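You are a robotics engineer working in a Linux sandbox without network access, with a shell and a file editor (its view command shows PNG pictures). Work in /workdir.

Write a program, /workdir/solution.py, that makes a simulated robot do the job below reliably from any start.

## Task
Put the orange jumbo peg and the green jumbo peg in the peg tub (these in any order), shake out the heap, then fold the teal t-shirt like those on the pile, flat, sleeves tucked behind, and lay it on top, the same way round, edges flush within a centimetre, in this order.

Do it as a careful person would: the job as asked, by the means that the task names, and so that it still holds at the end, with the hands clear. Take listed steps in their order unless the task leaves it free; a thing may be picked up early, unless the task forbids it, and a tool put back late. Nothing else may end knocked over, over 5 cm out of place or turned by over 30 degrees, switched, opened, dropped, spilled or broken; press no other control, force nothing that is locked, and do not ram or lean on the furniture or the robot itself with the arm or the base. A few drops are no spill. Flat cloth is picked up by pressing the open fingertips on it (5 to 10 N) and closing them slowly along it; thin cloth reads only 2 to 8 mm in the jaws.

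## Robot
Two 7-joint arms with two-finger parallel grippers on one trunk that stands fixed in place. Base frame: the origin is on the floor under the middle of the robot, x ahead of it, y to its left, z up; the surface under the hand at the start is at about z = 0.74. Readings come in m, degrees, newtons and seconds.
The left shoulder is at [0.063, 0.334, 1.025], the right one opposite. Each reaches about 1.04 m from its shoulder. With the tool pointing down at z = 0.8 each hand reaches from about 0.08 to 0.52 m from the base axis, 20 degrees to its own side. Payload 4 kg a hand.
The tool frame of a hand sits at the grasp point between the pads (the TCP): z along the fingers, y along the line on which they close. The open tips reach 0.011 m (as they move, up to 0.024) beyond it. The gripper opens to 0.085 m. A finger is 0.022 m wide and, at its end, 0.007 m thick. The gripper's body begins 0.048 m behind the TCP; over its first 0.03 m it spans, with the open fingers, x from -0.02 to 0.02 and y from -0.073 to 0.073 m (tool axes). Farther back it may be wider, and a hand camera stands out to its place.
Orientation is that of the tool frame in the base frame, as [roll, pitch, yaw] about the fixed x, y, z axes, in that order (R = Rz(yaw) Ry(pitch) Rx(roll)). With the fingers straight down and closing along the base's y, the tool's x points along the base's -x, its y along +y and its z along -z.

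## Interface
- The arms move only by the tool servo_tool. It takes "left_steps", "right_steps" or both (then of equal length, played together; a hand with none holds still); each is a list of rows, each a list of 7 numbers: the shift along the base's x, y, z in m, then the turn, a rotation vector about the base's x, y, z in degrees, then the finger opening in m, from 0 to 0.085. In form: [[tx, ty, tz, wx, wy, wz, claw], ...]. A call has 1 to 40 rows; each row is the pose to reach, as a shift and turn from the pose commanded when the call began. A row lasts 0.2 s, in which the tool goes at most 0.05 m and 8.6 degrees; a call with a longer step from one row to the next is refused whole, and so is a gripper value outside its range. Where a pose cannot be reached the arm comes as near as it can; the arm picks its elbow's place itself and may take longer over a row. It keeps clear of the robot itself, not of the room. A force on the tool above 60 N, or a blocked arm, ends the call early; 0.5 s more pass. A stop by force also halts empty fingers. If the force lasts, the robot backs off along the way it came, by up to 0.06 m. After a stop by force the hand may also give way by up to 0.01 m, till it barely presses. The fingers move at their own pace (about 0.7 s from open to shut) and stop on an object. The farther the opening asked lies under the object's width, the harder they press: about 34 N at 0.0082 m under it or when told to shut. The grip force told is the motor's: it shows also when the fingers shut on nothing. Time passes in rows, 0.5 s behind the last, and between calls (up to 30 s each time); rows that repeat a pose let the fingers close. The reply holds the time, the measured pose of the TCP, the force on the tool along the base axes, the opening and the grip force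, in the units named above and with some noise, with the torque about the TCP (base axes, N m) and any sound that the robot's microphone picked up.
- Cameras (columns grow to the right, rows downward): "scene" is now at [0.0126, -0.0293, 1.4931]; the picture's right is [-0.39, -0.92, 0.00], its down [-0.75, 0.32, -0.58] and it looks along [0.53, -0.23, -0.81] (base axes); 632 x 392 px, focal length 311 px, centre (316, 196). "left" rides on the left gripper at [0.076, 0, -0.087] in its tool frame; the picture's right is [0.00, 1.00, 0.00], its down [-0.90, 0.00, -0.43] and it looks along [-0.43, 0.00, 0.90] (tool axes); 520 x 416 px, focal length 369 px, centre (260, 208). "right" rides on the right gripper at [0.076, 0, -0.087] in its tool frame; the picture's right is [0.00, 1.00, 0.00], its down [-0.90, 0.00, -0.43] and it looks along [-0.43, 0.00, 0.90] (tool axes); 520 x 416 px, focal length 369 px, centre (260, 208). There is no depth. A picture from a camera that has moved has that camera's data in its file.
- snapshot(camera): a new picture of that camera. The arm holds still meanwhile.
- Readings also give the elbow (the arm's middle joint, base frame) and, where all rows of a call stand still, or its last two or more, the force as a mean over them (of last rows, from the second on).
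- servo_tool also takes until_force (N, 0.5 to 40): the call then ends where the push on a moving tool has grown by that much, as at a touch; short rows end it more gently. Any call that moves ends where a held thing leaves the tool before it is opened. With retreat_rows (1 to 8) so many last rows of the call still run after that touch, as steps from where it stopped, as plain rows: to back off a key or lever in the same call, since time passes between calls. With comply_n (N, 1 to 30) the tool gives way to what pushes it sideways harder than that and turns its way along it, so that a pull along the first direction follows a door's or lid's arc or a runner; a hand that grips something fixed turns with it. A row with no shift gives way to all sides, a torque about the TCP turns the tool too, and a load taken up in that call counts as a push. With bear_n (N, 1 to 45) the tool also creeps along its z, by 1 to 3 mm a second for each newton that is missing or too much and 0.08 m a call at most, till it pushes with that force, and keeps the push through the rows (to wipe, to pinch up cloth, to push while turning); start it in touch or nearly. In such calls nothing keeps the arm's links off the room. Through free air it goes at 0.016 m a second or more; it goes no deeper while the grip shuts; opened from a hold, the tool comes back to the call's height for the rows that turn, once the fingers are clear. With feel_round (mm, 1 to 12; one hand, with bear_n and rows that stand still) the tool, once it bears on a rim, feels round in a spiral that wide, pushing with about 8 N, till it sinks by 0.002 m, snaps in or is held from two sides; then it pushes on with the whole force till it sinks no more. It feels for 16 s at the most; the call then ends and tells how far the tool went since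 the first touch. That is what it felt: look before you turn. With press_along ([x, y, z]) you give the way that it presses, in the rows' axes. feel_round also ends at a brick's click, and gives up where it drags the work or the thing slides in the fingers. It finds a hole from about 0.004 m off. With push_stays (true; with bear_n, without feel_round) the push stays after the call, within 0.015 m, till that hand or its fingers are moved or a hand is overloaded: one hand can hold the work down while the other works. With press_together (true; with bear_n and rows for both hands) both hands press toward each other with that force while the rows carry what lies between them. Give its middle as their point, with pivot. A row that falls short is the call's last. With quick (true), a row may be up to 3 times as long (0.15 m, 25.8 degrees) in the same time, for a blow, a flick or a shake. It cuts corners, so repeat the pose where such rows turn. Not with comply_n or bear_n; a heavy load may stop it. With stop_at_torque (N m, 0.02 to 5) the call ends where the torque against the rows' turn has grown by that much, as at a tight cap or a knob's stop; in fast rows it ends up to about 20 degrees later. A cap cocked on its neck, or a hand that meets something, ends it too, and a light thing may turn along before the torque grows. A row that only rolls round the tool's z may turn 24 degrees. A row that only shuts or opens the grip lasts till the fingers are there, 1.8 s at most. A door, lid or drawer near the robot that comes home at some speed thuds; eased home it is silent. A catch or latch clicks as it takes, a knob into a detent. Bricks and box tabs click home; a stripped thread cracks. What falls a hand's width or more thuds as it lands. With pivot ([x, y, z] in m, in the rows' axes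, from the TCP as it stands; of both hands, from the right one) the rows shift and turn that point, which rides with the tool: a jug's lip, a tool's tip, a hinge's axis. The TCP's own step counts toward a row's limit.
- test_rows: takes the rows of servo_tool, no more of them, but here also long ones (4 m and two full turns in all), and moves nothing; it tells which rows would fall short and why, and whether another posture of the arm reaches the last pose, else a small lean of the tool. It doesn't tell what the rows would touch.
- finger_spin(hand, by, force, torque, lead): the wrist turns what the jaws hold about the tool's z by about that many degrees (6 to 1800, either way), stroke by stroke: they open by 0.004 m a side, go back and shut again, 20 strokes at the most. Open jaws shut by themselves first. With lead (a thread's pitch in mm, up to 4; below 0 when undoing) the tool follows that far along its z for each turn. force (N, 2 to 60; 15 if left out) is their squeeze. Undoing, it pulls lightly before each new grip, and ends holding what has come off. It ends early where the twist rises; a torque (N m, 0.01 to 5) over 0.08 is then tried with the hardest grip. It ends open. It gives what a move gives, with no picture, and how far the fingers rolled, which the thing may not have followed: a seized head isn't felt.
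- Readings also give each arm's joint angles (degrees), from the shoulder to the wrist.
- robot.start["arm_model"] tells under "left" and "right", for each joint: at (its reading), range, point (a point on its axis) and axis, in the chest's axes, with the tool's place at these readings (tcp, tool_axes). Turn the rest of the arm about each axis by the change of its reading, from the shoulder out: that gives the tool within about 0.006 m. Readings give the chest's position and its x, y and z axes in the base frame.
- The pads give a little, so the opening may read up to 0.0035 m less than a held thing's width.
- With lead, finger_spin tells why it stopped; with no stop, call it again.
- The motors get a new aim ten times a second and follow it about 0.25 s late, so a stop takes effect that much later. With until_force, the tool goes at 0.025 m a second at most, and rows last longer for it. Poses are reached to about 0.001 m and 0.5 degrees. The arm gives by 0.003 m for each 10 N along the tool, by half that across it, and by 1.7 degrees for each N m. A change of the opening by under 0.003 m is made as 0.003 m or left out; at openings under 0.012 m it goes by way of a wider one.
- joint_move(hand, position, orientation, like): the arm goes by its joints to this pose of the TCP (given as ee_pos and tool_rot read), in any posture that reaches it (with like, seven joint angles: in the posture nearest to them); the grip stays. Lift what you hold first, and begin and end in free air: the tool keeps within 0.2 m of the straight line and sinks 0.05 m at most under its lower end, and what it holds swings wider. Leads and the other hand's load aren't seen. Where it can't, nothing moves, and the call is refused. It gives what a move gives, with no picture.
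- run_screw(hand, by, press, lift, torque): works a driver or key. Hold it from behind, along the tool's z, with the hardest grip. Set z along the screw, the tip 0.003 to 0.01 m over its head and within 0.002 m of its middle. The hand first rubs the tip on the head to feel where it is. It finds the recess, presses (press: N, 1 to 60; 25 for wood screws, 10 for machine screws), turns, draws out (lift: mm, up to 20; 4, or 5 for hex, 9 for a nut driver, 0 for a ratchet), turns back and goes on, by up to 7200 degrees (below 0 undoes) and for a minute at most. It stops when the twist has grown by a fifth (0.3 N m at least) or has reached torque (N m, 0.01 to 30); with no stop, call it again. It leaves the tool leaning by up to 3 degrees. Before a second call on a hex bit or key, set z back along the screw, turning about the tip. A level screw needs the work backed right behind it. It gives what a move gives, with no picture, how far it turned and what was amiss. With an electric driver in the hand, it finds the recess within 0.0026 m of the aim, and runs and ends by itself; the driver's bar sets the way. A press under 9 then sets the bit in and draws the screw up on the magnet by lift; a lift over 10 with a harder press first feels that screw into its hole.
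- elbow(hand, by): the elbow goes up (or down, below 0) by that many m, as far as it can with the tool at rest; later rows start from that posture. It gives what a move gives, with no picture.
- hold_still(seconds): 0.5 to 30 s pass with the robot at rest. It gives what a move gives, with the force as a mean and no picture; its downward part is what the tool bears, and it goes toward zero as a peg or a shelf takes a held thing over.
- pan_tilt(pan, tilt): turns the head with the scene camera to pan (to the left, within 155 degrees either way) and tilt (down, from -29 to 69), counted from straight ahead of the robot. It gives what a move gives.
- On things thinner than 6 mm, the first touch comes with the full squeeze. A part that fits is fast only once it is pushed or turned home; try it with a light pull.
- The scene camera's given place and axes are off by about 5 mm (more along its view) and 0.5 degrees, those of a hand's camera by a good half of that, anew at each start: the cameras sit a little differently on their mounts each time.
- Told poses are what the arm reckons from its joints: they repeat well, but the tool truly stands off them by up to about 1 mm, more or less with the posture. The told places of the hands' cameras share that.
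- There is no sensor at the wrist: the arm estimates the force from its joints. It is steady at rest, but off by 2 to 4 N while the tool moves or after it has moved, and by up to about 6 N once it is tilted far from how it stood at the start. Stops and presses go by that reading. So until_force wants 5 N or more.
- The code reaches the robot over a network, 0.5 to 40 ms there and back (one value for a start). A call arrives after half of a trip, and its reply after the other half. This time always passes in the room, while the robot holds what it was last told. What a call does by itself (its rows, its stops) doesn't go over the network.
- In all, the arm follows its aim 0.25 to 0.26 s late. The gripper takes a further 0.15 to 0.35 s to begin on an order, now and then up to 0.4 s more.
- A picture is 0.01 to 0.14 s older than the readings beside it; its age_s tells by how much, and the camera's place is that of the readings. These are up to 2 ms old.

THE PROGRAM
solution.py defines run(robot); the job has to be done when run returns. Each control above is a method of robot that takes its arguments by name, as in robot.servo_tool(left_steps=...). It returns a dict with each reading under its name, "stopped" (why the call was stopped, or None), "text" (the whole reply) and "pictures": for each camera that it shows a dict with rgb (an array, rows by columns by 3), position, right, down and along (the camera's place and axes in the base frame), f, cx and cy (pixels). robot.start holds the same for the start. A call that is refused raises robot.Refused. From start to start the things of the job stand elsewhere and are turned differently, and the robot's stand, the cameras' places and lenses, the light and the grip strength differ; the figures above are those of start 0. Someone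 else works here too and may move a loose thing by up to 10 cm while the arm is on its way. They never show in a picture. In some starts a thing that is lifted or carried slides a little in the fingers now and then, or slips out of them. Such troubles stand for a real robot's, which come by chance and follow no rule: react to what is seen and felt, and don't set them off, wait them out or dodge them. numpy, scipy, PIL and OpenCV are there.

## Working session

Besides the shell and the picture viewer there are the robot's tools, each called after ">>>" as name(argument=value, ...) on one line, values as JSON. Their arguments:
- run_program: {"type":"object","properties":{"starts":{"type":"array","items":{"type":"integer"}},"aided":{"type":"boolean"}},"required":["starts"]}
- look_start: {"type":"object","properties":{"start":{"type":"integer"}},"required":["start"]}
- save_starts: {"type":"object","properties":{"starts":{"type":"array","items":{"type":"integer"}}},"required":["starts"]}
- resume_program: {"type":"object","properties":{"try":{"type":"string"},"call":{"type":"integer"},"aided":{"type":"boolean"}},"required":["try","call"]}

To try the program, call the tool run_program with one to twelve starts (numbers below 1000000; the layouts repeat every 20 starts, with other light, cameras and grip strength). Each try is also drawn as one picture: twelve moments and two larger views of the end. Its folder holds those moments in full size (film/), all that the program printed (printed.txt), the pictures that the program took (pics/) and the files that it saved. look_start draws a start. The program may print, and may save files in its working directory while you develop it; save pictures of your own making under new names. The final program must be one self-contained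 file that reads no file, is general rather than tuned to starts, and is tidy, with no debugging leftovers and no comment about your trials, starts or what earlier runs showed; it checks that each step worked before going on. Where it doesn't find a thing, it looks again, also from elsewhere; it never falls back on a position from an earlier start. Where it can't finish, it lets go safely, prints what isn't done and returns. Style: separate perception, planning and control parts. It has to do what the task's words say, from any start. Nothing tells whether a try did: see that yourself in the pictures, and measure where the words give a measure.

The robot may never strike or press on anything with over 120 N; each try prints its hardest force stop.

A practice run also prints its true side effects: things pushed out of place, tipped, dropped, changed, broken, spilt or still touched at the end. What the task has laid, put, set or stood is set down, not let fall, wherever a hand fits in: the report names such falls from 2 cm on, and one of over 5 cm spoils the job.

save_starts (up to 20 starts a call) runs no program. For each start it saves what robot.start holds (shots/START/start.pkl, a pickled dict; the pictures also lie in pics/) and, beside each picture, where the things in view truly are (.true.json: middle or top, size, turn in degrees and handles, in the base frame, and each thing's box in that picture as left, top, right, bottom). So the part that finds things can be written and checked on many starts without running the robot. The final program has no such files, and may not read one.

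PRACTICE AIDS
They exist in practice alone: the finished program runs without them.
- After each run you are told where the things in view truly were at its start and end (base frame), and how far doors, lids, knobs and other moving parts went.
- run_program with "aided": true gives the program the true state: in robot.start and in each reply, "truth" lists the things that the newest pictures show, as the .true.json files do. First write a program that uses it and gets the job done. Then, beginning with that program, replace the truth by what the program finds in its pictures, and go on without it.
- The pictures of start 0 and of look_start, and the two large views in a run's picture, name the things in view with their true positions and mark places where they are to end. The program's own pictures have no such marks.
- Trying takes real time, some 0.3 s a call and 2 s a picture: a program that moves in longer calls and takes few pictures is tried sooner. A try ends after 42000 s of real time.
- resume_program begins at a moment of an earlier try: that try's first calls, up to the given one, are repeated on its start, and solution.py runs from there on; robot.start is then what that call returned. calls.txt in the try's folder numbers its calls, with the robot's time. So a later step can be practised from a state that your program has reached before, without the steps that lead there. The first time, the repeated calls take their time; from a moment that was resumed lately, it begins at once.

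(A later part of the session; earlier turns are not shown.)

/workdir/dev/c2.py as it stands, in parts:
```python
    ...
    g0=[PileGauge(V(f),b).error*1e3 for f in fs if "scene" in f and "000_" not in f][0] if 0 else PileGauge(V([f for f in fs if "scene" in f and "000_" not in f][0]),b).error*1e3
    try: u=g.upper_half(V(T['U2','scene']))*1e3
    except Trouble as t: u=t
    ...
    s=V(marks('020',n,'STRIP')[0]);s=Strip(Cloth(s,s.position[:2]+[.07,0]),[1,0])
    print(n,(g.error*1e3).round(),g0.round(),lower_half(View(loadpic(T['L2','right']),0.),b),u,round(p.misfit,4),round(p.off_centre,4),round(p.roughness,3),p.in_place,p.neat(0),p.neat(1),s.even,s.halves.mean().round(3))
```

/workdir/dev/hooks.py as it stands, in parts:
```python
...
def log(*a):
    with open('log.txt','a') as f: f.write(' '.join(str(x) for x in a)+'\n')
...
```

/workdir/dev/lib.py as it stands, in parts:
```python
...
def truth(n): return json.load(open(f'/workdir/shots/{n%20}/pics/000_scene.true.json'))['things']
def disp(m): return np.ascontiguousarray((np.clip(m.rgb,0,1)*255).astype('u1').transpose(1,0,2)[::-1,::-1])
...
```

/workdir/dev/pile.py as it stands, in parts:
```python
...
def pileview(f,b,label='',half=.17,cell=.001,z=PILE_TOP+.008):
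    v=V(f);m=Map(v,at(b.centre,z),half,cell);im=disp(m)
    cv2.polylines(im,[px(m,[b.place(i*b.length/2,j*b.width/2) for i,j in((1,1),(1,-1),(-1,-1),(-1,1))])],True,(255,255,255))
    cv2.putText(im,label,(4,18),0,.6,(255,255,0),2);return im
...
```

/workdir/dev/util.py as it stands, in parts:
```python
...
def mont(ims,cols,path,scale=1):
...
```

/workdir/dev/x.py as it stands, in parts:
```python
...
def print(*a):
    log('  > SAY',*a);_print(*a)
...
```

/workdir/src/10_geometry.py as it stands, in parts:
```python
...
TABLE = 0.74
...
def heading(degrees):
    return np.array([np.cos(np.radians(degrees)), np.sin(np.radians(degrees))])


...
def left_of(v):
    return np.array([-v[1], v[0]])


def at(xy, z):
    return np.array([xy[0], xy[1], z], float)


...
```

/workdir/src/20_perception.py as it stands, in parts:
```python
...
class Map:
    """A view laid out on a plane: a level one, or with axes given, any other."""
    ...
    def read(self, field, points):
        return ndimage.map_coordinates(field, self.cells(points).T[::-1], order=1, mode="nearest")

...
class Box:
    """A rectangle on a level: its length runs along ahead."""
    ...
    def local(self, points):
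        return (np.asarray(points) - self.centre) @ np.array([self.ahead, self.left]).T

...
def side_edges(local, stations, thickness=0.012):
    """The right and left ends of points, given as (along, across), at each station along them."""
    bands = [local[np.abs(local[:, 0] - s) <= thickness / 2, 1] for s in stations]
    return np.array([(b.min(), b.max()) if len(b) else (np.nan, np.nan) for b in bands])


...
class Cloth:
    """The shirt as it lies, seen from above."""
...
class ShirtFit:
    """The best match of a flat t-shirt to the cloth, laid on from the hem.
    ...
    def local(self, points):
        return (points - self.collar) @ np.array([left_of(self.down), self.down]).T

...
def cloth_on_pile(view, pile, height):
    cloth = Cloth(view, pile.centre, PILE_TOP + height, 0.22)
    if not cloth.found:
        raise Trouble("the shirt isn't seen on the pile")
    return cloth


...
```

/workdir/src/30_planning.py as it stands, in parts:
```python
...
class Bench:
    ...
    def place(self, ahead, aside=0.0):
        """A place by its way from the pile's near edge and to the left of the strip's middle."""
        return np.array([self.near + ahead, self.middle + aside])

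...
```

>>> run_program(starts=[220,221,223,224,226,229,230,231,233,234,237,239], aided=true)

```text
start 220: the program ran to its end; ended at 1029 s after 371 calls; force stops 0; side effects: none; picture: runs/021_start220/film.png
truly, at the start (base frame, m): jumbo peg middle [0.471, -0.426, 0.756], turned -91.0 degrees; peg tub top [0.572, -0.437, 0.752], turned -96.0 degrees; jumbo peg middle [0.4, -0.403, 0.756], turned 130.0 degrees; teal t-shirt middle [0.523, -0.1, 0.775], its own corners (two of the hem, then the upper outer ends) [[0.567, -0.107, 0.741], [0.517, -0.127, 0.742], [0.407, -0.109, 0.741], [0.563, -0.042, 0.741]], the middle of its top edge [0.494, -0.099, 0.796], 18% lying open; peg tub middle [0.572, -0.437, 0.77], turned -96.0 degrees; small wooden board middle [0.513, -0.43, 0.744], turned -96.0 degrees; folded pink t-shirt middle [0.398, 0.175, 0.771], turned -88.0 degrees; folded yellow t-shirt middle [0.408, 0.179, 0.75], turned -89.0 degrees
truly, at the end (base frame, m): jumbo peg middle [0.557, -0.427, 0.76], turned -101.0 degrees; peg tub top [0.577, -0.431, 0.752], turned -101.0 degrees; jumbo peg middle [0.6, -0.436, 0.76], turned 79.0 degrees; teal t-shirt middle [0.398, 0.177, 0.794], its own corners (two of the hem, then the upper outer ends) [[0.487, 0.21, 0.791], [0.483, 0.141, 0.793], [0.453, 0.126, 0.791], [0.435, 0.219, 0.799]], the middle of its top edge [0.503, 0.17, 0.783], 28% lying open; folded pink t-shirt middle [0.398, 0.175, 0.771], turned -88.0 degrees; folded yellow t-shirt middle [0.408, 0.179, 0.75], turned -89.0 degrees; washing tray middle [0.71, 0.312, 0.77], turned -93.0 degrees; small wooden board middle [0.518, -0.42, 0.744], turned -101.0 degrees; peg tub middle [0.577, -0.431, 0.77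], turned -101.0 degrees
spreading the shirt: the move was stopped: stopped in row 9 (right hand): the held thing left the tool; the commanded pose is now the measured one
folding the shirt: it doesn't lie neatly on the pile
EXC ')
                                                     ^^^^^^^^^^^^^^^^^^^^^^^^^
TimeoutError: cap

start 221: the program ran to its end; ended at 1000 s after 363 calls; force stops 0; side effects: none; picture: runs/021_start221/film.png
truly, at the start (base frame, m): jumbo peg middle [0.475, -0.389, 0.756], turned -81.0 degrees; peg tub top [0.577, -0.381, 0.752], turned -86.0 degrees; jumbo peg middle [0.417, -0.393, 0.756], turned -92.0 degrees; teal t-shirt middle [0.523, -0.1, 0.775], its own corners (two of the hem, then the upper outer ends) [[0.567, -0.107, 0.741], [0.517, -0.127, 0.742], [0.407, -0.109, 0.741], [0.563, -0.042, 0.741]], the middle of its top edge [0.494, -0.099, 0.796], 18% lying open; folded pink t-shirt middle [0.397, 0.181, 0.771], turned -89.0 degrees; folded yellow t-shirt middle [0.405, 0.183, 0.75], turned -91.0 degrees; small wooden board middle [0.517, -0.386, 0.744], turned -86.0 degrees; peg tub middle [0.577, -0.381, 0.77], turned -86.0 degrees
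truly, at the end (base frame, m): jumbo peg middle [0.559, -0.392, 0.76], turned -85.0 degrees; peg tub top [0.577, -0.388, 0.752], turned -83.0 degrees; jumbo peg middle [0.602, -0.385, 0.76], turned -85.0 degrees; teal t-shirt middle [0.535, -0.118, 0.748], its own corners (two of the hem, then the upper outer ends) [[0.748, -0.065, 0.766], [0.764, -0.176, 0.757], [0.434, -0.099, 0.767], [0.398, -0.094, 0.755]], the middle of its top edge [0.341, -0.138, 0.742], 54% lying open; peg tub middle [0.577, -0.388, 0.77], turned -83.0 degrees; small wooden board middle [0.518, -0.399, 0.744], turned -82.0 degrees; folded yellow t-shirt middle [0.401, 0.2, 0.75], turned -86.0 degrees; folded pink t-shirt middle [0.392, 0.169, 0.771], turned -85.0 degrees
folding the shirt: it doesn't lie neatly on the pile
EXC ')
                                                     ^^^^^^^^^^^^^^^^^^^^^^^^^
TimeoutError: cap

start 223: the program ran to its end; ended at 1005 s after 359 calls; force stops 0; side effects: none; picture: runs/021_start223/film.png
truly, at the start (base frame, m): jumbo peg middle [0.479, -0.388, 0.756], turned -91.0 degrees; peg tub top [0.581, -0.398, 0.752], turned -96.0 degrees; jumbo peg middle [0.421, -0.382, 0.756], turned -102.0 degrees; teal t-shirt middle [0.519, -0.103, 0.772], its own corners (two of the hem, then the upper outer ends) [[0.515, -0.024, 0.741], [0.524, -0.096, 0.741], [0.421, -0.152, 0.741], [0.596, -0.048, 0.741]], the middle of its top edge [0.497, -0.187, 0.745], 21% lying open; small wooden board middle [0.521, -0.392, 0.744], turned -96.0 degrees; peg tub middle [0.581, -0.398, 0.77], turned -96.0 degrees; folded pink t-shirt middle [0.403, 0.15, 0.771], turned -96.0 degrees; folded yellow t-shirt middle [0.41, 0.146, 0.75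], turned -98.0 degrees
truly, at the end (base frame, m): jumbo peg middle [0.566, -0.394, 0.76], turned -97.0 degrees; peg tub top [0.583, -0.399, 0.752], turned -96.0 degrees; jumbo peg middle [0.608, -0.396, 0.76], turned -96.0 degrees; teal t-shirt middle [0.655, -0.103, 0.747], its own corners (two of the hem, then the upper outer ends) [[0.671, 0.185, 0.745], [0.589, -0.076, 0.741], [0.773, -0.337, 0.752], [0.431, -0.058, 0.743]], the middle of its top edge [0.589, -0.261, 0.742], 64% lying open; peg tub middle [0.583, -0.399, 0.77], turned -96.0 degrees; small wooden board middle [0.524, -0.391, 0.744], turned -96.0 degrees
folding the shirt: the move was stopped: stopped in row 11 (left hand): the held thing left the tool; the commanded pose is now the measured one
EXC ')
                                                     ^^^^^^^^^^^^^^^^^^^^^^^^^
TimeoutError: cap

start 224: the program ran to its end; ended at 1004 s after 371 calls; force stops 0; side effects: child tee is still touched; picture: runs/021_start224/film.png
truly, at the start (base frame, m): jumbo peg middle [0.54, -0.23, 0.756], turned -79.0 degrees; peg tub top [0.641, -0.22, 0.752], turned -84.0 degrees; jumbo peg middle [0.482, -0.236, 0.756], turned -90.0 degrees; teal t-shirt middle [0.551, 0.053, 0.772], its own corners (two of the hem, then the upper outer ends) [[0.555, -0.026, 0.741], [0.546, 0.046, 0.741], [0.649, 0.103, 0.741], [0.474, -0.002, 0.741]], the middle of its top edge [0.573, 0.137, 0.745], 20% lying open; folded pink t-shirt middle [0.447, 0.332, 0.771], turned -89.0 degrees; small wooden board middle [0.581, -0.226, 0.744], turned -84.0 degrees; peg tub middle [0.641, -0.22, 0.77], turned -84.0 degrees; folded yellow t-shirt middle [0.455, 0.334, 0.75], turned -91.0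 degrees
truly, at the end (base frame, m): jumbo peg middle [0.621, -0.226, 0.76], turned -84.0 degrees; peg tub top [0.642, -0.22, 0.752], turned -84.0 degrees; jumbo peg middle [0.664, -0.222, 0.76], turned -84.0 degrees; teal t-shirt middle [0.496, -0.094, 0.775], its own corners (two of the hem, then the upper outer ends) [[0.46, -0.133, 0.741], [0.446, -0.282, 0.876], [0.486, -0.161, 0.748], [0.489, 0.127, 0.749]], the middle of its top edge [0.598, -0.011, 0.743], 38% lying open; small wooden board middle [0.581, -0.226, 0.744], turned -84.0 degrees; peg tub middle [0.642, -0.22, 0.77], turned -84.0 degrees; folded pink t-shirt middle [0.447, 0.332, 0.771], turned -89.0 degrees; folded yellow t-shirt middle [0.455, 0.334, 0.75], turned -91.0 degrees
folding the shirt: it doesn't lie neatly on the pile
folding the shirt: it doesn't lie neatly on the pile
EXC ')
                                                     ^^^^^^^^^^^^^^^^^^^^^^^^^
TimeoutError: cap

start 226: the program ran to its end; ended at 1017 s after 356 calls; force stops 0; side effects: none; picture: runs/021_start226/film.png
truly, at the start (base frame, m): jumbo peg middle [0.463, -0.515, 0.756], turned -88.0 degrees; peg tub top [0.565, -0.521, 0.752], turned -93.0 degrees; jumbo peg middle [0.405, -0.512, 0.756], turned -99.0 degrees; teal t-shirt middle [0.497, -0.15, 0.775], its own corners (two of the hem, then the upper outer ends) [[0.453, -0.143, 0.741], [0.503, -0.123, 0.742], [0.613, -0.14, 0.741], [0.457, -0.208, 0.741]], the middle of its top edge [0.527, -0.15, 0.796], 18% lying open; folded pink t-shirt middle [0.397, 0.132, 0.771], turned -89.0 degrees; folded yellow t-shirt middle [0.405, 0.134, 0.75], turned -91.0 degrees; small wooden board middle [0.505, -0.518, 0.744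], turned -93.0 degrees; peg tub middle [0.565, -0.521, 0.77], turned -93.0 degrees
truly, at the end (base frame, m): jumbo peg middle [0.543, -0.519, 0.76], turned -93.0 degrees; peg tub top [0.566, -0.521, 0.752], turned -93.0 degrees; jumbo peg middle [0.586, -0.521, 0.76], turned -92.0 degrees; teal t-shirt middle [0.401, 0.131, 0.796], its own corners (two of the hem, then the upper outer ends) [[0.487, 0.152, 0.799], [0.486, 0.09, 0.794], [0.419, 0.066, 0.795], [0.425, 0.185, 0.798]], the middle of its top edge [0.502, 0.128, 0.797], 25% lying open; folded pink t-shirt middle [0.397, 0.132, 0.771], turned -89.0 degrees; folded yellow t-shirt middle [0.405, 0.134, 0.75], turned -91.0 degrees; washing tray middle [0.699, 0.303, 0.77], turned -93.0 degrees; small wooden board middle [0.505, -0.518, 0.744], turned -93.0 degrees; peg tub middle [0.566, -0.521, 0.77], turned -93.0 degrees
folding the shirt: it doesn't lie neatly on the pile
EXC ')
                                                     ^^^^^^^^^^^^^^^^^^^^^^^^^
TimeoutError: cap

start 229: the program ran to its end; ended at 1015 s after 360 calls; force stops 0; side effects: none; picture: runs/021_start229/film.png
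truly, at the start (base frame, m): jumbo peg middle [0.469, -0.33, 0.756], turned -87.0 degrees; peg tub top [0.571, -0.334, 0.752], turned -92.0 degrees; jumbo peg middle [0.411, -0.328, 0.756], turned -98.0 degrees; teal t-shirt middle [0.519, -0.003, 0.772], its own corners (two of the hem, then the upper outer ends) [[0.515, 0.076, 0.741], [0.524, 0.004, 0.741], [0.421, -0.052, 0.741], [0.596, 0.052, 0.741]], the middle of its top edge [0.497, -0.087, 0.745], 21% lying open; small wooden board middle [0.511, -0.332, 0.744], turned -92.0 degrees; peg tub middle [0.571, -0.334, 0.77], turned -92.0 degrees; folded pink t-shirt middle [0.402, 0.247, 0.771], turned -89.0 degrees; folded yellow t-shirt middle [0.41, 0.249, 0.75], turned -90.0 degrees
truly, at the end (base frame, m): jumbo peg middle [0.552, -0.317, 0.76], turned -90.0 degrees; peg tub top [0.572, -0.331, 0.752], turned -90.0 degrees; jumbo peg middle [0.594, -0.318, 0.76], turned -90.0 degrees; teal t-shirt middle [0.542, -0.066, 0.745], its own corners (two of the hem, then the upper outer ends) [[0.752, 0.11, 0.75], [0.763, -0.183, 0.753], [0.467, -0.217, 0.741], [0.443, 0.119, 0.741]], the middle of its top edge [0.343, -0.084, 0.742], 92% lying open; peg tub middle [0.572, -0.331, 0.77], turned -90.0 degrees; small wooden board middle [0.511, -0.332, 0.744], turned -92.0 degrees; folded pink t-shirt middle [0.402, 0.247, 0.771], turned -89.0 degrees; folded yellow t-shirt middle [0.41, 0.249, 0.75], turned -90.0 degrees
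orange peg: it isn't in the fingers
folding the shirt: the strip's lower half doesn't lie folded on the pile
EXC ')
                                                     ^^^^^^^^^^^^^^^^^^^^^^^^^
TimeoutError: cap

start 230: the program ran to its end; ended at 1028 s after 384 calls; force stops 0; side effects: none; picture: runs/021_start230/film.png
truly, at the start (base frame, m): jumbo peg middle [0.624, -0.428, 0.756], turned -76.0 degrees; peg tub top [0.725, -0.413, 0.752], turned -81.0 degrees; jumbo peg middle [0.567, -0.437, 0.756], turned -87.0 degrees; teal t-shirt middle [0.651, -0.047, 0.772], its own corners (two of the hem, then the upper outer ends) [[0.655, -0.126, 0.741], [0.646, -0.054, 0.741], [0.749, 0.003, 0.741], [0.574, -0.102, 0.741]], the middle of its top edge [0.673, 0.037, 0.745], 20% lying open; folded pink t-shirt middle [0.549, 0.176, 0.771], turned -85.0 degrees; folded yellow t-shirt middle [0.559, 0.181, 0.75], turned -87.0 degrees; small wooden board middle [0.666, -0.422, 0.744], turned -81.0 degrees; peg tub middle [0.725, -0.413, 0.77], turned -81.0 degrees
truly, at the end (base frame, m): jumbo peg middle [0.704, -0.418, 0.76], turned -82.0 degrees; peg tub top [0.726, -0.413, 0.752], turned -81.0 degrees; jumbo peg middle [0.747, -0.412, 0.76], turned -81.0 degrees; teal t-shirt middle [0.546, 0.178, 0.796], its own corners (two of the hem, then the upper outer ends) [[0.629, 0.195, 0.792], [0.635, 0.162, 0.79], [0.581, 0.126, 0.79], [0.585, 0.223, 0.79]], the middle of its top edge [0.656, 0.183, 0.783], 26% lying open; folded pink t-shirt middle [0.55, 0.176, 0.771], turned -85.0 degrees; folded yellow t-shirt middle [0.559, 0.181, 0.75], turned -87.0 degrees; washing tray middle [0.859, 0.394, 0.77], turned -89.0 degrees
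folding the shirt: it doesn't lie neatly on the pile
spreading the shirt: the shirt's trailing end isn't in view
EXC ')
                                                     ^^^^^^^^^^^^^^^^^^^^^^^^^
TimeoutError: cap

start 231: the program ran to its end; ended at 1003 s after 342 calls; force stops 0; side effects: child tee is still touched; picture: runs/021_start231/film.png
truly, at the start (base frame, m): jumbo peg middle [0.596, -0.279, 0.756], turned -78.0 degrees; peg tub top [0.697, -0.267, 0.752], turned -83.0 degrees; jumbo peg middle [0.523, -0.269, 0.756], turned -54.0 degrees; teal t-shirt middle [0.597, 0.05, 0.775], its own corners (two of the hem, then the upper outer ends) [[0.553, 0.057, 0.741], [0.603, 0.077, 0.742], [0.713, 0.06, 0.741], [0.557, -0.008, 0.741]], the middle of its top edge [0.627, 0.05, 0.796], 18% lying open; small wooden board middle [0.637, -0.274, 0.744], turned -83.0 degrees; peg tub middle [0.697, -0.267, 0.77], turned -83.0 degrees; folded pink t-shirt middle [0.512, 0.329, 0.771], turned -84.0 degrees; folded yellow t-shirt middle [0.521, 0.336, 0.75], turned -85.0 degrees
truly, at the end (base frame, m): jumbo peg middle [0.674, -0.272, 0.76], turned -83.0 degrees; peg tub top [0.698, -0.267, 0.752], turned -83.0 degrees; jumbo peg middle [0.717, -0.27, 0.76], turned -82.0 degrees; teal t-shirt middle [0.542, -0.145, 0.78], its own corners (two of the hem, then the upper outer ends) [[0.641, 0.081, 0.745], [0.594, -0.047, 0.742], [0.507, -0.325, 0.805], [0.526, -0.093, 0.741]], the middle of its top edge [0.489, -0.289, 0.829], 35% lying open; small wooden board middle [0.637, -0.274, 0.744], turned -83.0 degrees; peg tub middle [0.698, -0.267, 0.77], turned -83.0 degrees; folded pink t-shirt middle [0.512, 0.329, 0.771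], turned -84.0 degrees; folded yellow t-shirt middle [0.521, 0.336, 0.75], turned -85.0 degrees
folding the shirt: the sides aren't folded in evenly
EXC ')
                                                     ^^^^^^^^^^^^^^^^^^^^^^^^^
TimeoutError: cap

start 233: the program ran to its end; ended at 1002 s after 359 calls; force stops 0; side effects: none; picture: runs/021_start233/film.png
truly, at the start (base frame, m): jumbo peg middle [0.617, -0.307, 0.756], turned -93.0 degrees; peg tub top [0.718, -0.322, 0.752], turned -98.0 degrees; jumbo peg middle [0.559, -0.298, 0.756], turned -104.0 degrees; teal t-shirt middle [0.673, 0.05, 0.775], its own corners (two of the hem, then the upper outer ends) [[0.717, 0.043, 0.741], [0.667, 0.023, 0.742], [0.557, 0.041, 0.741], [0.713, 0.108, 0.741]], the middle of its top edge [0.644, 0.051, 0.796], 18% lying open; folded pink t-shirt middle [0.578, 0.317, 0.771], turned -88.0 degrees; folded yellow t-shirt middle [0.587, 0.32, 0.75], turned -90.0 degrees; small wooden board middle [0.658, -0.313, 0.744], turned -98.0 degrees; peg tub middle [0.718, -0.322, 0.77], turned -98.0 degrees
truly, at the end (base frame, m): jumbo peg middle [0.689, -0.307, 0.76], turned -101.0 degrees; peg tub top [0.713, -0.312, 0.752], turned -102.0 degrees; jumbo peg middle [0.731, -0.316, 0.76], turned -102.0 degrees; teal t-shirt middle [0.821, 0.022, 0.745], its own corners (two of the hem, then the upper outer ends) [[0.86, 0.314, 0.747], [0.743, 0.048, 0.741], [0.977, -0.208, 0.756], [0.623, 0.092, 0.752]], the middle of its top edge [0.737, -0.129, 0.742], 69% lying open; folded pink t-shirt middle [0.578, 0.317, 0.771], turned -88.0 degrees; folded yellow t-shirt middle [0.587, 0.32, 0.75], turned -90.0 degrees
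folding the shirt: the sides aren't folded in evenly
folding the shirt: the left hand doesn't hold the shirt
EXC ')
                                                     ^^^^^^^^^^^^^^^^^^^^^^^^^
TimeoutError: cap

start 234: the program ran to its end; ended at 1022 s after 372 calls; force stops 0; side effects: none; picture: runs/021_start234/film.png
truly, at the start (base frame, m): jumbo peg middle [0.618, -0.53, 0.756], turned -77.0 degrees; peg tub top [0.718, -0.515, 0.752], turned -82.0 degrees; jumbo peg middle [0.56, -0.539, 0.756], turned -88.0 degrees; teal t-shirt middle [0.673, -0.15, 0.775], its own corners (two of the hem, then the upper outer ends) [[0.717, -0.157, 0.741], [0.667, -0.177, 0.742], [0.557, -0.159, 0.741], [0.713, -0.092, 0.741]], the middle of its top edge [0.644, -0.149, 0.796], 18% lying open; small wooden board middle [0.659, -0.524, 0.744], turned -82.0 degrees; peg tub middle [0.718, -0.515, 0.77], turned -82.0 degrees; folded pink t-shirt middle [0.547, 0.131, 0.771], turned -89.0 degrees; folded yellow t-shirt middle [0.555, 0.133, 0.75], turned -91.0 degrees
truly, at the end (base frame, m): jumbo peg middle [0.693, -0.527, 0.76], turned -82.0 degrees; peg tub top [0.72, -0.515, 0.752], turned -81.0 degrees; jumbo peg middle [0.736, -0.522, 0.76], turned -80.0 degrees; teal t-shirt middle [0.792, -0.107, 0.747], its own corners (two of the hem, then the upper outer ends) [[0.723, -0.173, 0.742], [0.951, -0.324, 0.745], [0.637, -0.262, 0.747], [0.848, 0.125, 0.753]], the middle of its top edge [0.662, -0.004, 0.742], 62% lying open; peg tub middle [0.72, -0.515, 0.77], turned -81.0 degrees; small wooden board middle [0.659, -0.524, 0.744], turned -82.0 degrees
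folding the shirt: the left hand doesn't hold the shirt
folding the shirt: the sides aren't folded in evenly
EXC ')
                                                     ^^^^^^^^^^^^^^^^^^^^^^^^^
TimeoutError: cap

start 237: the program ran to its end; ended at 533 s after 204 calls; force stops 0; side effects: none; picture: runs/021_start237/film.png
truly, at the start (base frame, m): jumbo peg middle [0.598, -0.492, 0.756], turned -102.0 degrees; peg tub top [0.695, -0.522, 0.752], turned -107.0 degrees; jumbo peg middle [0.543, -0.475, 0.756], turned -113.0 degrees; teal t-shirt middle [0.597, -0.15, 0.775], its own corners (two of the hem, then the upper outer ends) [[0.553, -0.143, 0.741], [0.603, -0.123, 0.742], [0.713, -0.141, 0.741], [0.557, -0.208, 0.741]], the middle of its top edge [0.627, -0.151, 0.796], 18% lying open; small wooden board middle [0.638, -0.505, 0.744], turned -107.0 degrees; peg tub middle [0.695, -0.522, 0.77], turned -107.0 degrees; folded pink t-shirt middle [0.497, 0.131, 0.771], turned -89.0 degrees; folded yellow t-shirt middle [0.505, 0.133, 0.75], turned -91.0 degrees
truly, at the end (base frame, m): jumbo peg middle [0.676, -0.517, 0.76], turned -107.0 degrees; peg tub top [0.695, -0.522, 0.752], turned -107.0 degrees; jumbo peg middle [0.715, -0.53, 0.76], turned -106.0 degrees; teal t-shirt middle [0.488, 0.127, 0.797], its own corners (two of the hem, then the upper outer ends) [[0.572, 0.152, 0.79], [0.566, 0.11, 0.792], [0.506, 0.07, 0.796], [0.533, 0.181, 0.797]], the middle of its top edge [0.582, 0.117, 0.786], 25% lying open
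orange peg: a finger met something
Done: the pegs are in the tub and the t-shirt lies folded on the pile.

start 239: the program ran to its end; ended at 1002 s after 356 calls; force stops 0; side effects: none; picture: runs/021_start239/film.png
truly, at the start (base frame, m): jumbo peg middle [0.431, -0.474, 0.756], turned -95.0 degrees; peg tub top [0.531, -0.491, 0.752], turned -100.0 degrees; jumbo peg middle [0.373, -0.464, 0.756], turned -106.0 degrees; teal t-shirt middle [0.451, -0.097, 0.772], its own corners (two of the hem, then the upper outer ends) [[0.455, -0.176, 0.741], [0.446, -0.104, 0.741], [0.549, -0.048, 0.741], [0.374, -0.152, 0.741]], the middle of its top edge [0.473, -0.013, 0.745], 20% lying open; peg tub middle [0.531, -0.491, 0.77], turned -100.0 degrees; small wooden board middle [0.472, -0.481, 0.744], turned -100.0 degrees; folded pink t-shirt middle [0.357, 0.179, 0.771], turned -88.0 degrees; folded yellow t-shirt middle [0.367, 0.182, 0.75], turned -89.0 degrees
truly, at the end (base frame, m): jumbo peg middle [0.508, -0.486, 0.76], turned -100.0 degrees; peg tub top [0.531, -0.491, 0.752], turned -100.0 degrees; jumbo peg middle [0.549, -0.494, 0.76], turned -100.0 degrees; teal t-shirt middle [0.614, -0.113, 0.747], its own corners (two of the hem, then the upper outer ends) [[0.64, 0.161, 0.745], [0.474, -0.083, 0.75], [0.634, -0.321, 0.742], [0.433, -0.09, 0.741]], the middle of its top edge [0.616, -0.268, 0.742], 52% lying open; leaflet middle [0.694, 0.732, 1.193], turned -90.0 degrees; folded pink t-shirt middle [0.357, 0.179, 0.771], turned -87.0 degrees; folded yellow t-shirt middle [0.367, 0.182, 0.75], turned -89.0 degrees
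orange peg: a finger met something
folding the shirt: it doesn't lie neatly on the pile
folding the shirt: the sides aren't folded in evenly
EXC ')
                                                     ^^^^^^^^^^^^^^^^^^^^^^^^^
TimeoutError: cap
```

```bash
cd /workdir; for d in runs/021_*; do echo "== ${d##*start}"; grep -E "STRIP|lower_half|upper_half|OVERH|SAY" $d/log.txt | sed 's/^  > //' | tr '\n' ';' | sed 's/lower_half/L/g; s/upper_half/U/g; s/folding the shirt: //g; s/STRIP \[[^]]*\]/\nS/g; s/  */ /g' | cut -c1-420; echo; done
```

```text
== 220
SAY spreading the shirt: the move was stopped: stopped in row 9 (right hand): the held thing left the tool; the commanded pose is now the measured one;
S 5 len 0.438 mean 0.095 min 0.085 max 0.100 even True;L [ 0.074 -0.005];L [0.097 0.001];U [-0.007 -0.009] ;U [-0.006 -0.007] ;U [-0.007 -0.004] ;OVERHANG misfit 0.0099 off 0.0126 rough 0.071;SAY it doesn't lie neatly on the pile;
S 3 len 0.434 mean 0.093 min 0.086 max 0.108 even True;L [ 0.074 -0.009];L [0.092 0.003];U [-0.007 -0.008] ;U [-0.007 -0.007] ;U [-0.009 -0.005] ; self.lay_U(laying, gauge); File "solution.py", line 1500, in lay_U;SAY EXC ');

== 221

S 2 len 0.439 mean 0.092 min 0.084 max 0.100 even True;L [0.092 0.016];L [0.093 0.006];L [0.081 0.001];U [-0.005 0.003] ;U [-0.005 0.002] ;U [-0.005 0.002] ;OVERHANG misfit 0.0123 off 0.0143 rough 0.066;SAY it doesn't lie neatly on the pile;SAY EXC ');

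== 223
SAY the move was stopped: stopped in row 11 (left hand): the held thing left the tool; the commanded pose is now the measured one;SAY EXC ');

== 224

S 8 len 0.439 mean 0.090 min 0.077 max 0.097 even True;L [ 0.08 -0.003];U [-0.008 -0.002] ;U [-0.01 -0.002] ;OVERHANG misfit 0.0123 off 0.0100 rough 0.096;SAY it doesn't lie neatly on the pile;
S 6 len 0.444 mean 0.096 min 0.088 max 0.099 even True;L [ 0.085 -0.002];U [0.006 0.001] ;U [0.001 0.001] ;OVERHANG misfit 0.0120 off 0.0027 rough 0.173;SAY it doesn't lie neatly on the pile;SAY EXC ');

== 226

S 3 len 0.431 mean 0.084 min 0.077 max 0.093 even True;L [0.087 0.005];U [-0.006 -0.005] ;U [-0.006 -0.005] ;U [-0.006 -0.005] ;OVERHANG misfit 0.0105 off 0.0035 rough 0.073;SAY it doesn't lie neatly on the pile;
S -0 len 0.427 mean 0.085 min 0.076 max 0.091 even True;L [ 0.065 -0.004];L [ 0.095 -0.002];U [-0.017 -0. ] ; self.lay_U(laying, gauge); File "solution.py", line 1500, in lay_U;SAY EXC ');

== 229
SAY orange peg: it isn't in the fingers;
S 5 len 0.430 mean 0.099 min 0.094 max 0.102 even True;L [ 0.068 -0.015];SAY the strip's lower half doesn't lie folded on the pile;SAY EXC ');

== 230

S 3 len 0.433 mean 0.083 min 0.073 max 0.090 even True;L [0.089 0.007];L [ 0.089 -0.005];L [0.092 0.002];U [ 0.005 -0.003] ;U [ 0.001 -0.003] ;U [-0.001 -0.003] ;OVERHANG misfit 0.0144 off 0.0022 rough 0.079;SAY it doesn't lie neatly on the pile;SAY spreading the shirt: the shirt's trailing end isn't in view;
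S -2 len 0.436 mean 0.086 min 0.074 max 0.092 even True;L [ 0.086 -0.014];L [ 0.096 -0.001];U [-0.007 -0.004] ;U [-0.007 -0.003] ;U [-0.008 -0.003] ; self.lay_U(laying, gauge); File "solution.py", line 1500, in lay_U;SAY EXC ');

== 231

S 10 len 0.436 mean 0.100 min 0.094 max 0.109 even False;SAY the sides aren't folded in evenly;SAY EXC ');

== 233

S 4 len 0.437 mean 0.081 min 0.073 max 0.099 even False;SAY the sides aren't folded in evenly;
S 5 len 0.438 mean 0.098 min 0.085 max 0.105 even True;SAY the left hand doesn't hold the shirt;SAY EXC ');

== 234

S -7 len 0.430 mean 0.084 min 0.071 max 0.097 even True;SAY the left hand doesn't hold the shirt;
S -0 len 0.428 mean 0.078 min 0.072 max 0.084 even False;SAY the sides aren't folded in evenly;SAY EXC ');

== 237
SAY orange peg: a finger met something;
S -2 len 0.432 mean 0.087 min 0.075 max 0.101 even True;L [0.081 0.004];U [-0.004 -0.002] ;U [-0.005 -0.002] ;OVERHANG misfit 0.0074 off 0.0045 rough 0.067;SAY Done: the pegs are in the tub and the t-shirt lies folded on the pile.;

== 239
SAY orange peg: a finger met something;
S 2 len 0.438 mean 0.089 min 0.086 max 0.096 even True;L [ 0.07 -0.017];L [0.096 0.002];U [-0.01 -0.001] ;OVERHANG misfit 0.0095 off 0.0117 rough 0.112;SAY it doesn't lie neatly on the pile;
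S 3 len 0.432 mean 0.081 min 0.073 max 0.085 even False;SAY the sides aren't folded in evenly;SAY EXC ');
```

```bash
cd /workdir/dev && cat > p2.py <<'E'
"""p2.py run starts: every packet seen (top view) or last scene view, with measures"""
from ex import *
import re
def events(run,n):
    d=f'/workdir/runs/{run}_start{n}';L=open(d+'/log.txt').read().split('\n')
    fs=sorted(glob.glob(d+'/pics/*.png'),key=lambda f:int(os.path.basename(f).split('_')[0]));fs=[f for f in fs if '/000_' not in f];k=-1;E=[];pile=None;tr=None
    for l in L:
        if ' snap ' in l: k+=1;tr=l
        if l.startswith('pile'):
            x=[float(v) for v in re.findall(r'-?\d+\.\d*',l)];a=heading(x[2])
            pile=Box(np.array([[i*x[3]/2,j*x[4]/2] for i in(-1,1) for j in(-1,1)]*3)@np.array([a,left_of(a)])+x[:2],a)
        if l.startswith('  > ') and k>=0: E.append((l[4:],fs[k],pile,k,fs,tr))
    return E
def starts(run): return [d.split('start')[1] for d in sorted(glob.glob(f'/workdir/runs/{run}_*'))]
if __name__=='__main__':
    run=sys.argv[1];ims=[]
    for n in (sys.argv[2].split(',') if len(sys.argv)>2 else starts(run)):
        for l,f,b,k,fs,tr in events(run,n):
            if l.startswith('OVERHANG'):
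                im=pileview(f,b,n+' '+l[16:22],half=.15,cell=.00085);ims.append(im)
                c=cloth_on_pile(V(f),b,.008);P=b.local(c.points);h=np.array([b.length,b.width])/2
                s=side_edges(P,np.arange(-.08,.061,.02));o=np.percentile(P,[.1,99.9],0)
                t=[x for x in truth(int(n)) if 'pink' in x['name']]
                print(n,'near %d far %d right %d left %d'%tuple(np.round(1e3*np.array([-o[0,0]-h[0],o[1,0]-h[0],-o[0,1]-h[1],o[1,1]-h[1]]))),'R',(1e3*(-s[:,0]-h[1])).round().astype(int),'L',(1e3*(s[:,1]-h[1])).round().astype(int),'print',c.front_up and (b.local(c.emblem)*1e3).round(),'top',tr.split('top ')[1][:5] if 'top ' in tr else '')
    mont(ims,5,'/workdir/view/a.png',1)
E
python3 p2.py 021
```

```text
220 near -9 far 6 right 7 left 6 R [-12 -12 -11 -10  -6  -3   0   3] L [6 5 4 5 4 4 3 2] print [-9. 13.] top 0.825
221 near -1 far 12 right 2 left 6 R [3 2 2 1 2 3 3 2] L [-8 -8 -6 -4 -2  0  2  4] print [-2. 14.] top 0.816
224 near -3 far 12 right 3 left 6 R [-6 -3 -2  0  3  4  2  3] L [2 3 2 4 5 4 6 5] print [ 0. 10.] top 0.817
224 near -1 far -4 right 3 left 12 R [0 3 2 3 1 2 1 1] L [7 4 3 2 3 3 0 3] print [-18.   3.] top 0.83 
226 near -6 far 3 right 1 left -5 R [-13 -12 -12 -13 -10 -11 -11  -4] L [-7 -6 -5 -5 -6 -9 -8 -8] print [-14.  -4.] top 0.829
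230 near 0 far -14 right -6 left 4 R [-8 -8 -7 -6 -6 -6 -7 -8] L [4 4 4 4 2 0 1 0] print [-22.   2.] top 0.835
237 near 0 far -7 right 2 left -4 R [-10 -10  -7  -6  -5  -7 -10  -5] L [-6 -7 -8 -6 -7 -6 -5 -4] print [-12.  -4.] top 0.83 
239 near -8 far 6 right 4 left 6 R [2 3 3 3 5 4 3 2] L [6 6 5 6 5 3 4 3] print [ -5. -12.] top 0.821
```

View /workdir/view/a.png

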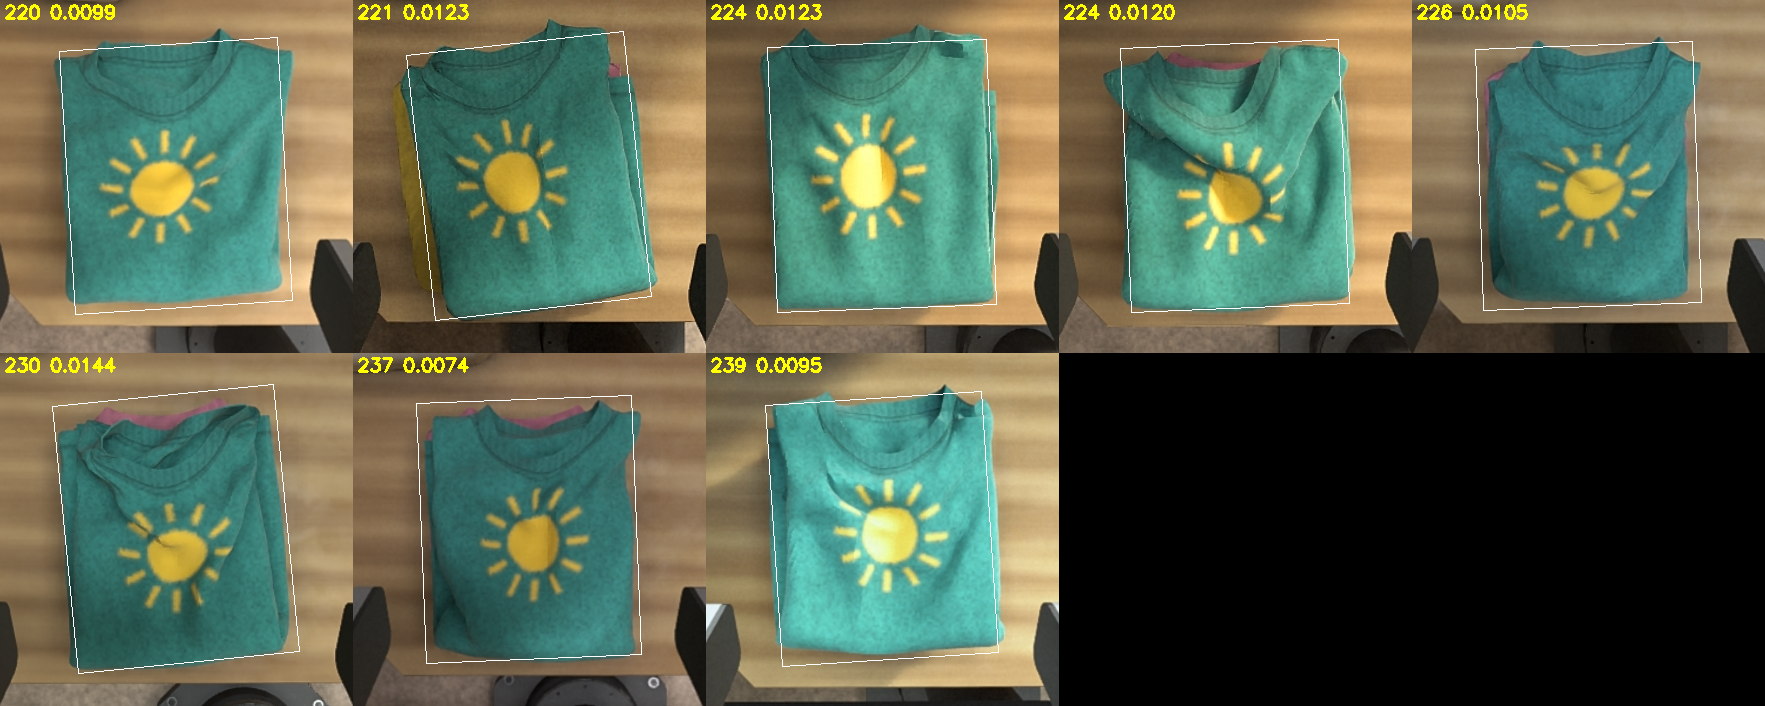

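```bash
cd /workdir/dev && cat > s2.py <<'E'
"""s2.py run [starts]: side folds in the frame of the flat fit"""
from p2 import *
run=sys.argv[1];ims=[];sel=sys.argv[2].split(',') if len(sys.argv)>2 else []
for n in starts(run):
    last=None;j=0
    for l,f,b,k,fs,tr in events(run,n):
        if l.startswith('FIT'): last=(f,k)
        if l.startswith('STRIP'):
            v=V(last[0]);c=Cloth(v,v.position[:2]+[.07,0]);fit=ShirtFit(c);ctr=fit.place(0,.21)
            seq=[last[0],fs[last[1]+1],f];st=[.07,.14,.21,.28,.35,.40];out=[];row=[]
            for g in seq:
                cl=Cloth(V(g),ctr);P=fit.local(cl.points)[:,::-1];out.append(side_edges(P,st)*1e3)
                m=Map(V(g),at(ctr,TABLE+.008),.27,.0018);im=disp(m)
                for s in(-1,1): cv2.line(im,*[tuple(px(m,fit.place(s*.093,a))[0]) for a in(0,.43)],(255,255,255))
                row.append(im[:,[20,60,85][len(row)]:-[20,20,85][len(row)]])
            I=lambda a:' '.join('%4d'%x for x in a)
            print(n,j,'flat',I(out[0][-2]),'| 1st L',I(out[1][:,1]),' (R',I(out[1][-2:,0]),') | 2nd L',I(out[2][:,1]),' R',I(out[2][:,0]))
            im=np.hstack(row);cv2.putText(im,f'{n}.{j} '+l.split('mean')[1][:6],(4,18),0,.6,(255,255,0),2)
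            if f'{n}.{j}' in sel: ims.append(im)
            j+=1
if ims: mont(ims,3,'/workdir/view/a.png',1)
E
python3 s2.py 021 229.0,231.0,233.1,220.0,224.1,221.0,233.0,234.1,239.1,230.0,226.0,234.0
```

```text
220 0 flat -155  159 | 1st L   97   94   96   96   91   86  (R -140 -136 ) | 2nd L   94   91   90   90   89   86  R  -99  -99 -104 -102  -95  -90
220 1 flat -156  159 | 1st L  101  100  100   99   91   84  (R -143 -139 ) | 2nd L  106  102   99   96   89   86  R  -77  -83  -92  -93  -91 -110
221 0 flat -160  162 | 1st L   96   93   94   93   90   84  (R -144 -142 ) | 2nd L   88   85   86   87   87   86  R  -86  -87  -96 -105 -106 -100
224 0 flat -157  160 | 1st L   86   86   90   91   89   90  (R -147 -142 ) | 2nd L   84   84   86   87   86   84  R -100  -99  -96  -91  -79  -89
224 1 flat -156  158 | 1st L   86   86   99  109  114  115  (R -142 -142 ) | 2nd L   88   87   94   99  100   98  R -102 -101 -100  -99  -97  -87
226 0 flat -151  160 | 1st L  103  101  102  101   96   90  (R -141 -139 ) | 2nd L   98   95   94   92   90   86  R  -56  -62  -75  -81  -83  -93
226 1 flat -158  156 | 1st L   99  100  102  102   98   93  (R -142 -140 ) | 2nd L  105  104  102  100   98   95  R  -54  -56  -68  -74  -78  -82
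229 0 flat -161  159 | 1st L  109  104  104  106  106  111  (R -143 -139 ) | 2nd L  104  102  102  102  100   99  R  -93  -94  -96  -98  -91  -97
230 0 flat -151  156 | 1st L   85   87   92   94   90   87  (R -141 -141 ) | 2nd L   95   93   93   92   91   87  R  -53  -64  -77  -81  -84  -84
230 1 flat -157  158 | 1st L   91   90   94   93   88   82  (R -143 -141 ) | 2nd L  113  102  100   95   92   86  R  -52  -69  -77  -78  -79  -89
231 0 flat -149  159 | 1st L   84   89   96  102  100   95  (R -136 -133 ) | 2nd L   84   89   96  101  104  102  R -114 -108 -104  -99 -101 -101
233 0 flat -151  159 | 1st L   95   93   95   95   91   82  (R -144 -138 ) | 2nd L  108   97   93   88   82   74  R  -54  -62  -71  -75  -75 -103
233 1 flat -160  160 | 1st L   73   73   82   90   94   93  (R -147 -144 ) | 2nd L   93   91   92   92   90   86  R -114 -110 -106  -99  -93  -94
234 0 flat -145  158 | 1st L   97   93   86   76   57   66  (R -131 -127 ) | 2nd L  131  117  104   88   57   66  R  -43  -58  -70  -81  -95 -112
234 1 flat -153  157 | 1st L   94   88   86   81   65   73  (R -143 -145 ) | 2nd L   99   92   88   85   71   77  R  -57  -61  -70  -78  -77  -89
237 0 flat -155  160 | 1st L  105   99   98   95   90   84  (R -140 -136 ) | 2nd L  109   99   97   93   92   90  R  -52  -55  -74  -87 -101 -106
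239 0 flat -156  159 | 1st L  110  107  108  107  103   99  (R -145 -142 ) | 2nd L  116  109  107  104   99   96  R  -58  -63  -72  -77  -80  -89
239 1 flat -158  157 | 1st L  114  111  110  108  101   94  (R -144 -143 ) | 2nd L  105  101  100  100   97   93  R  -54  -49  -60  -67  -71  -72
```

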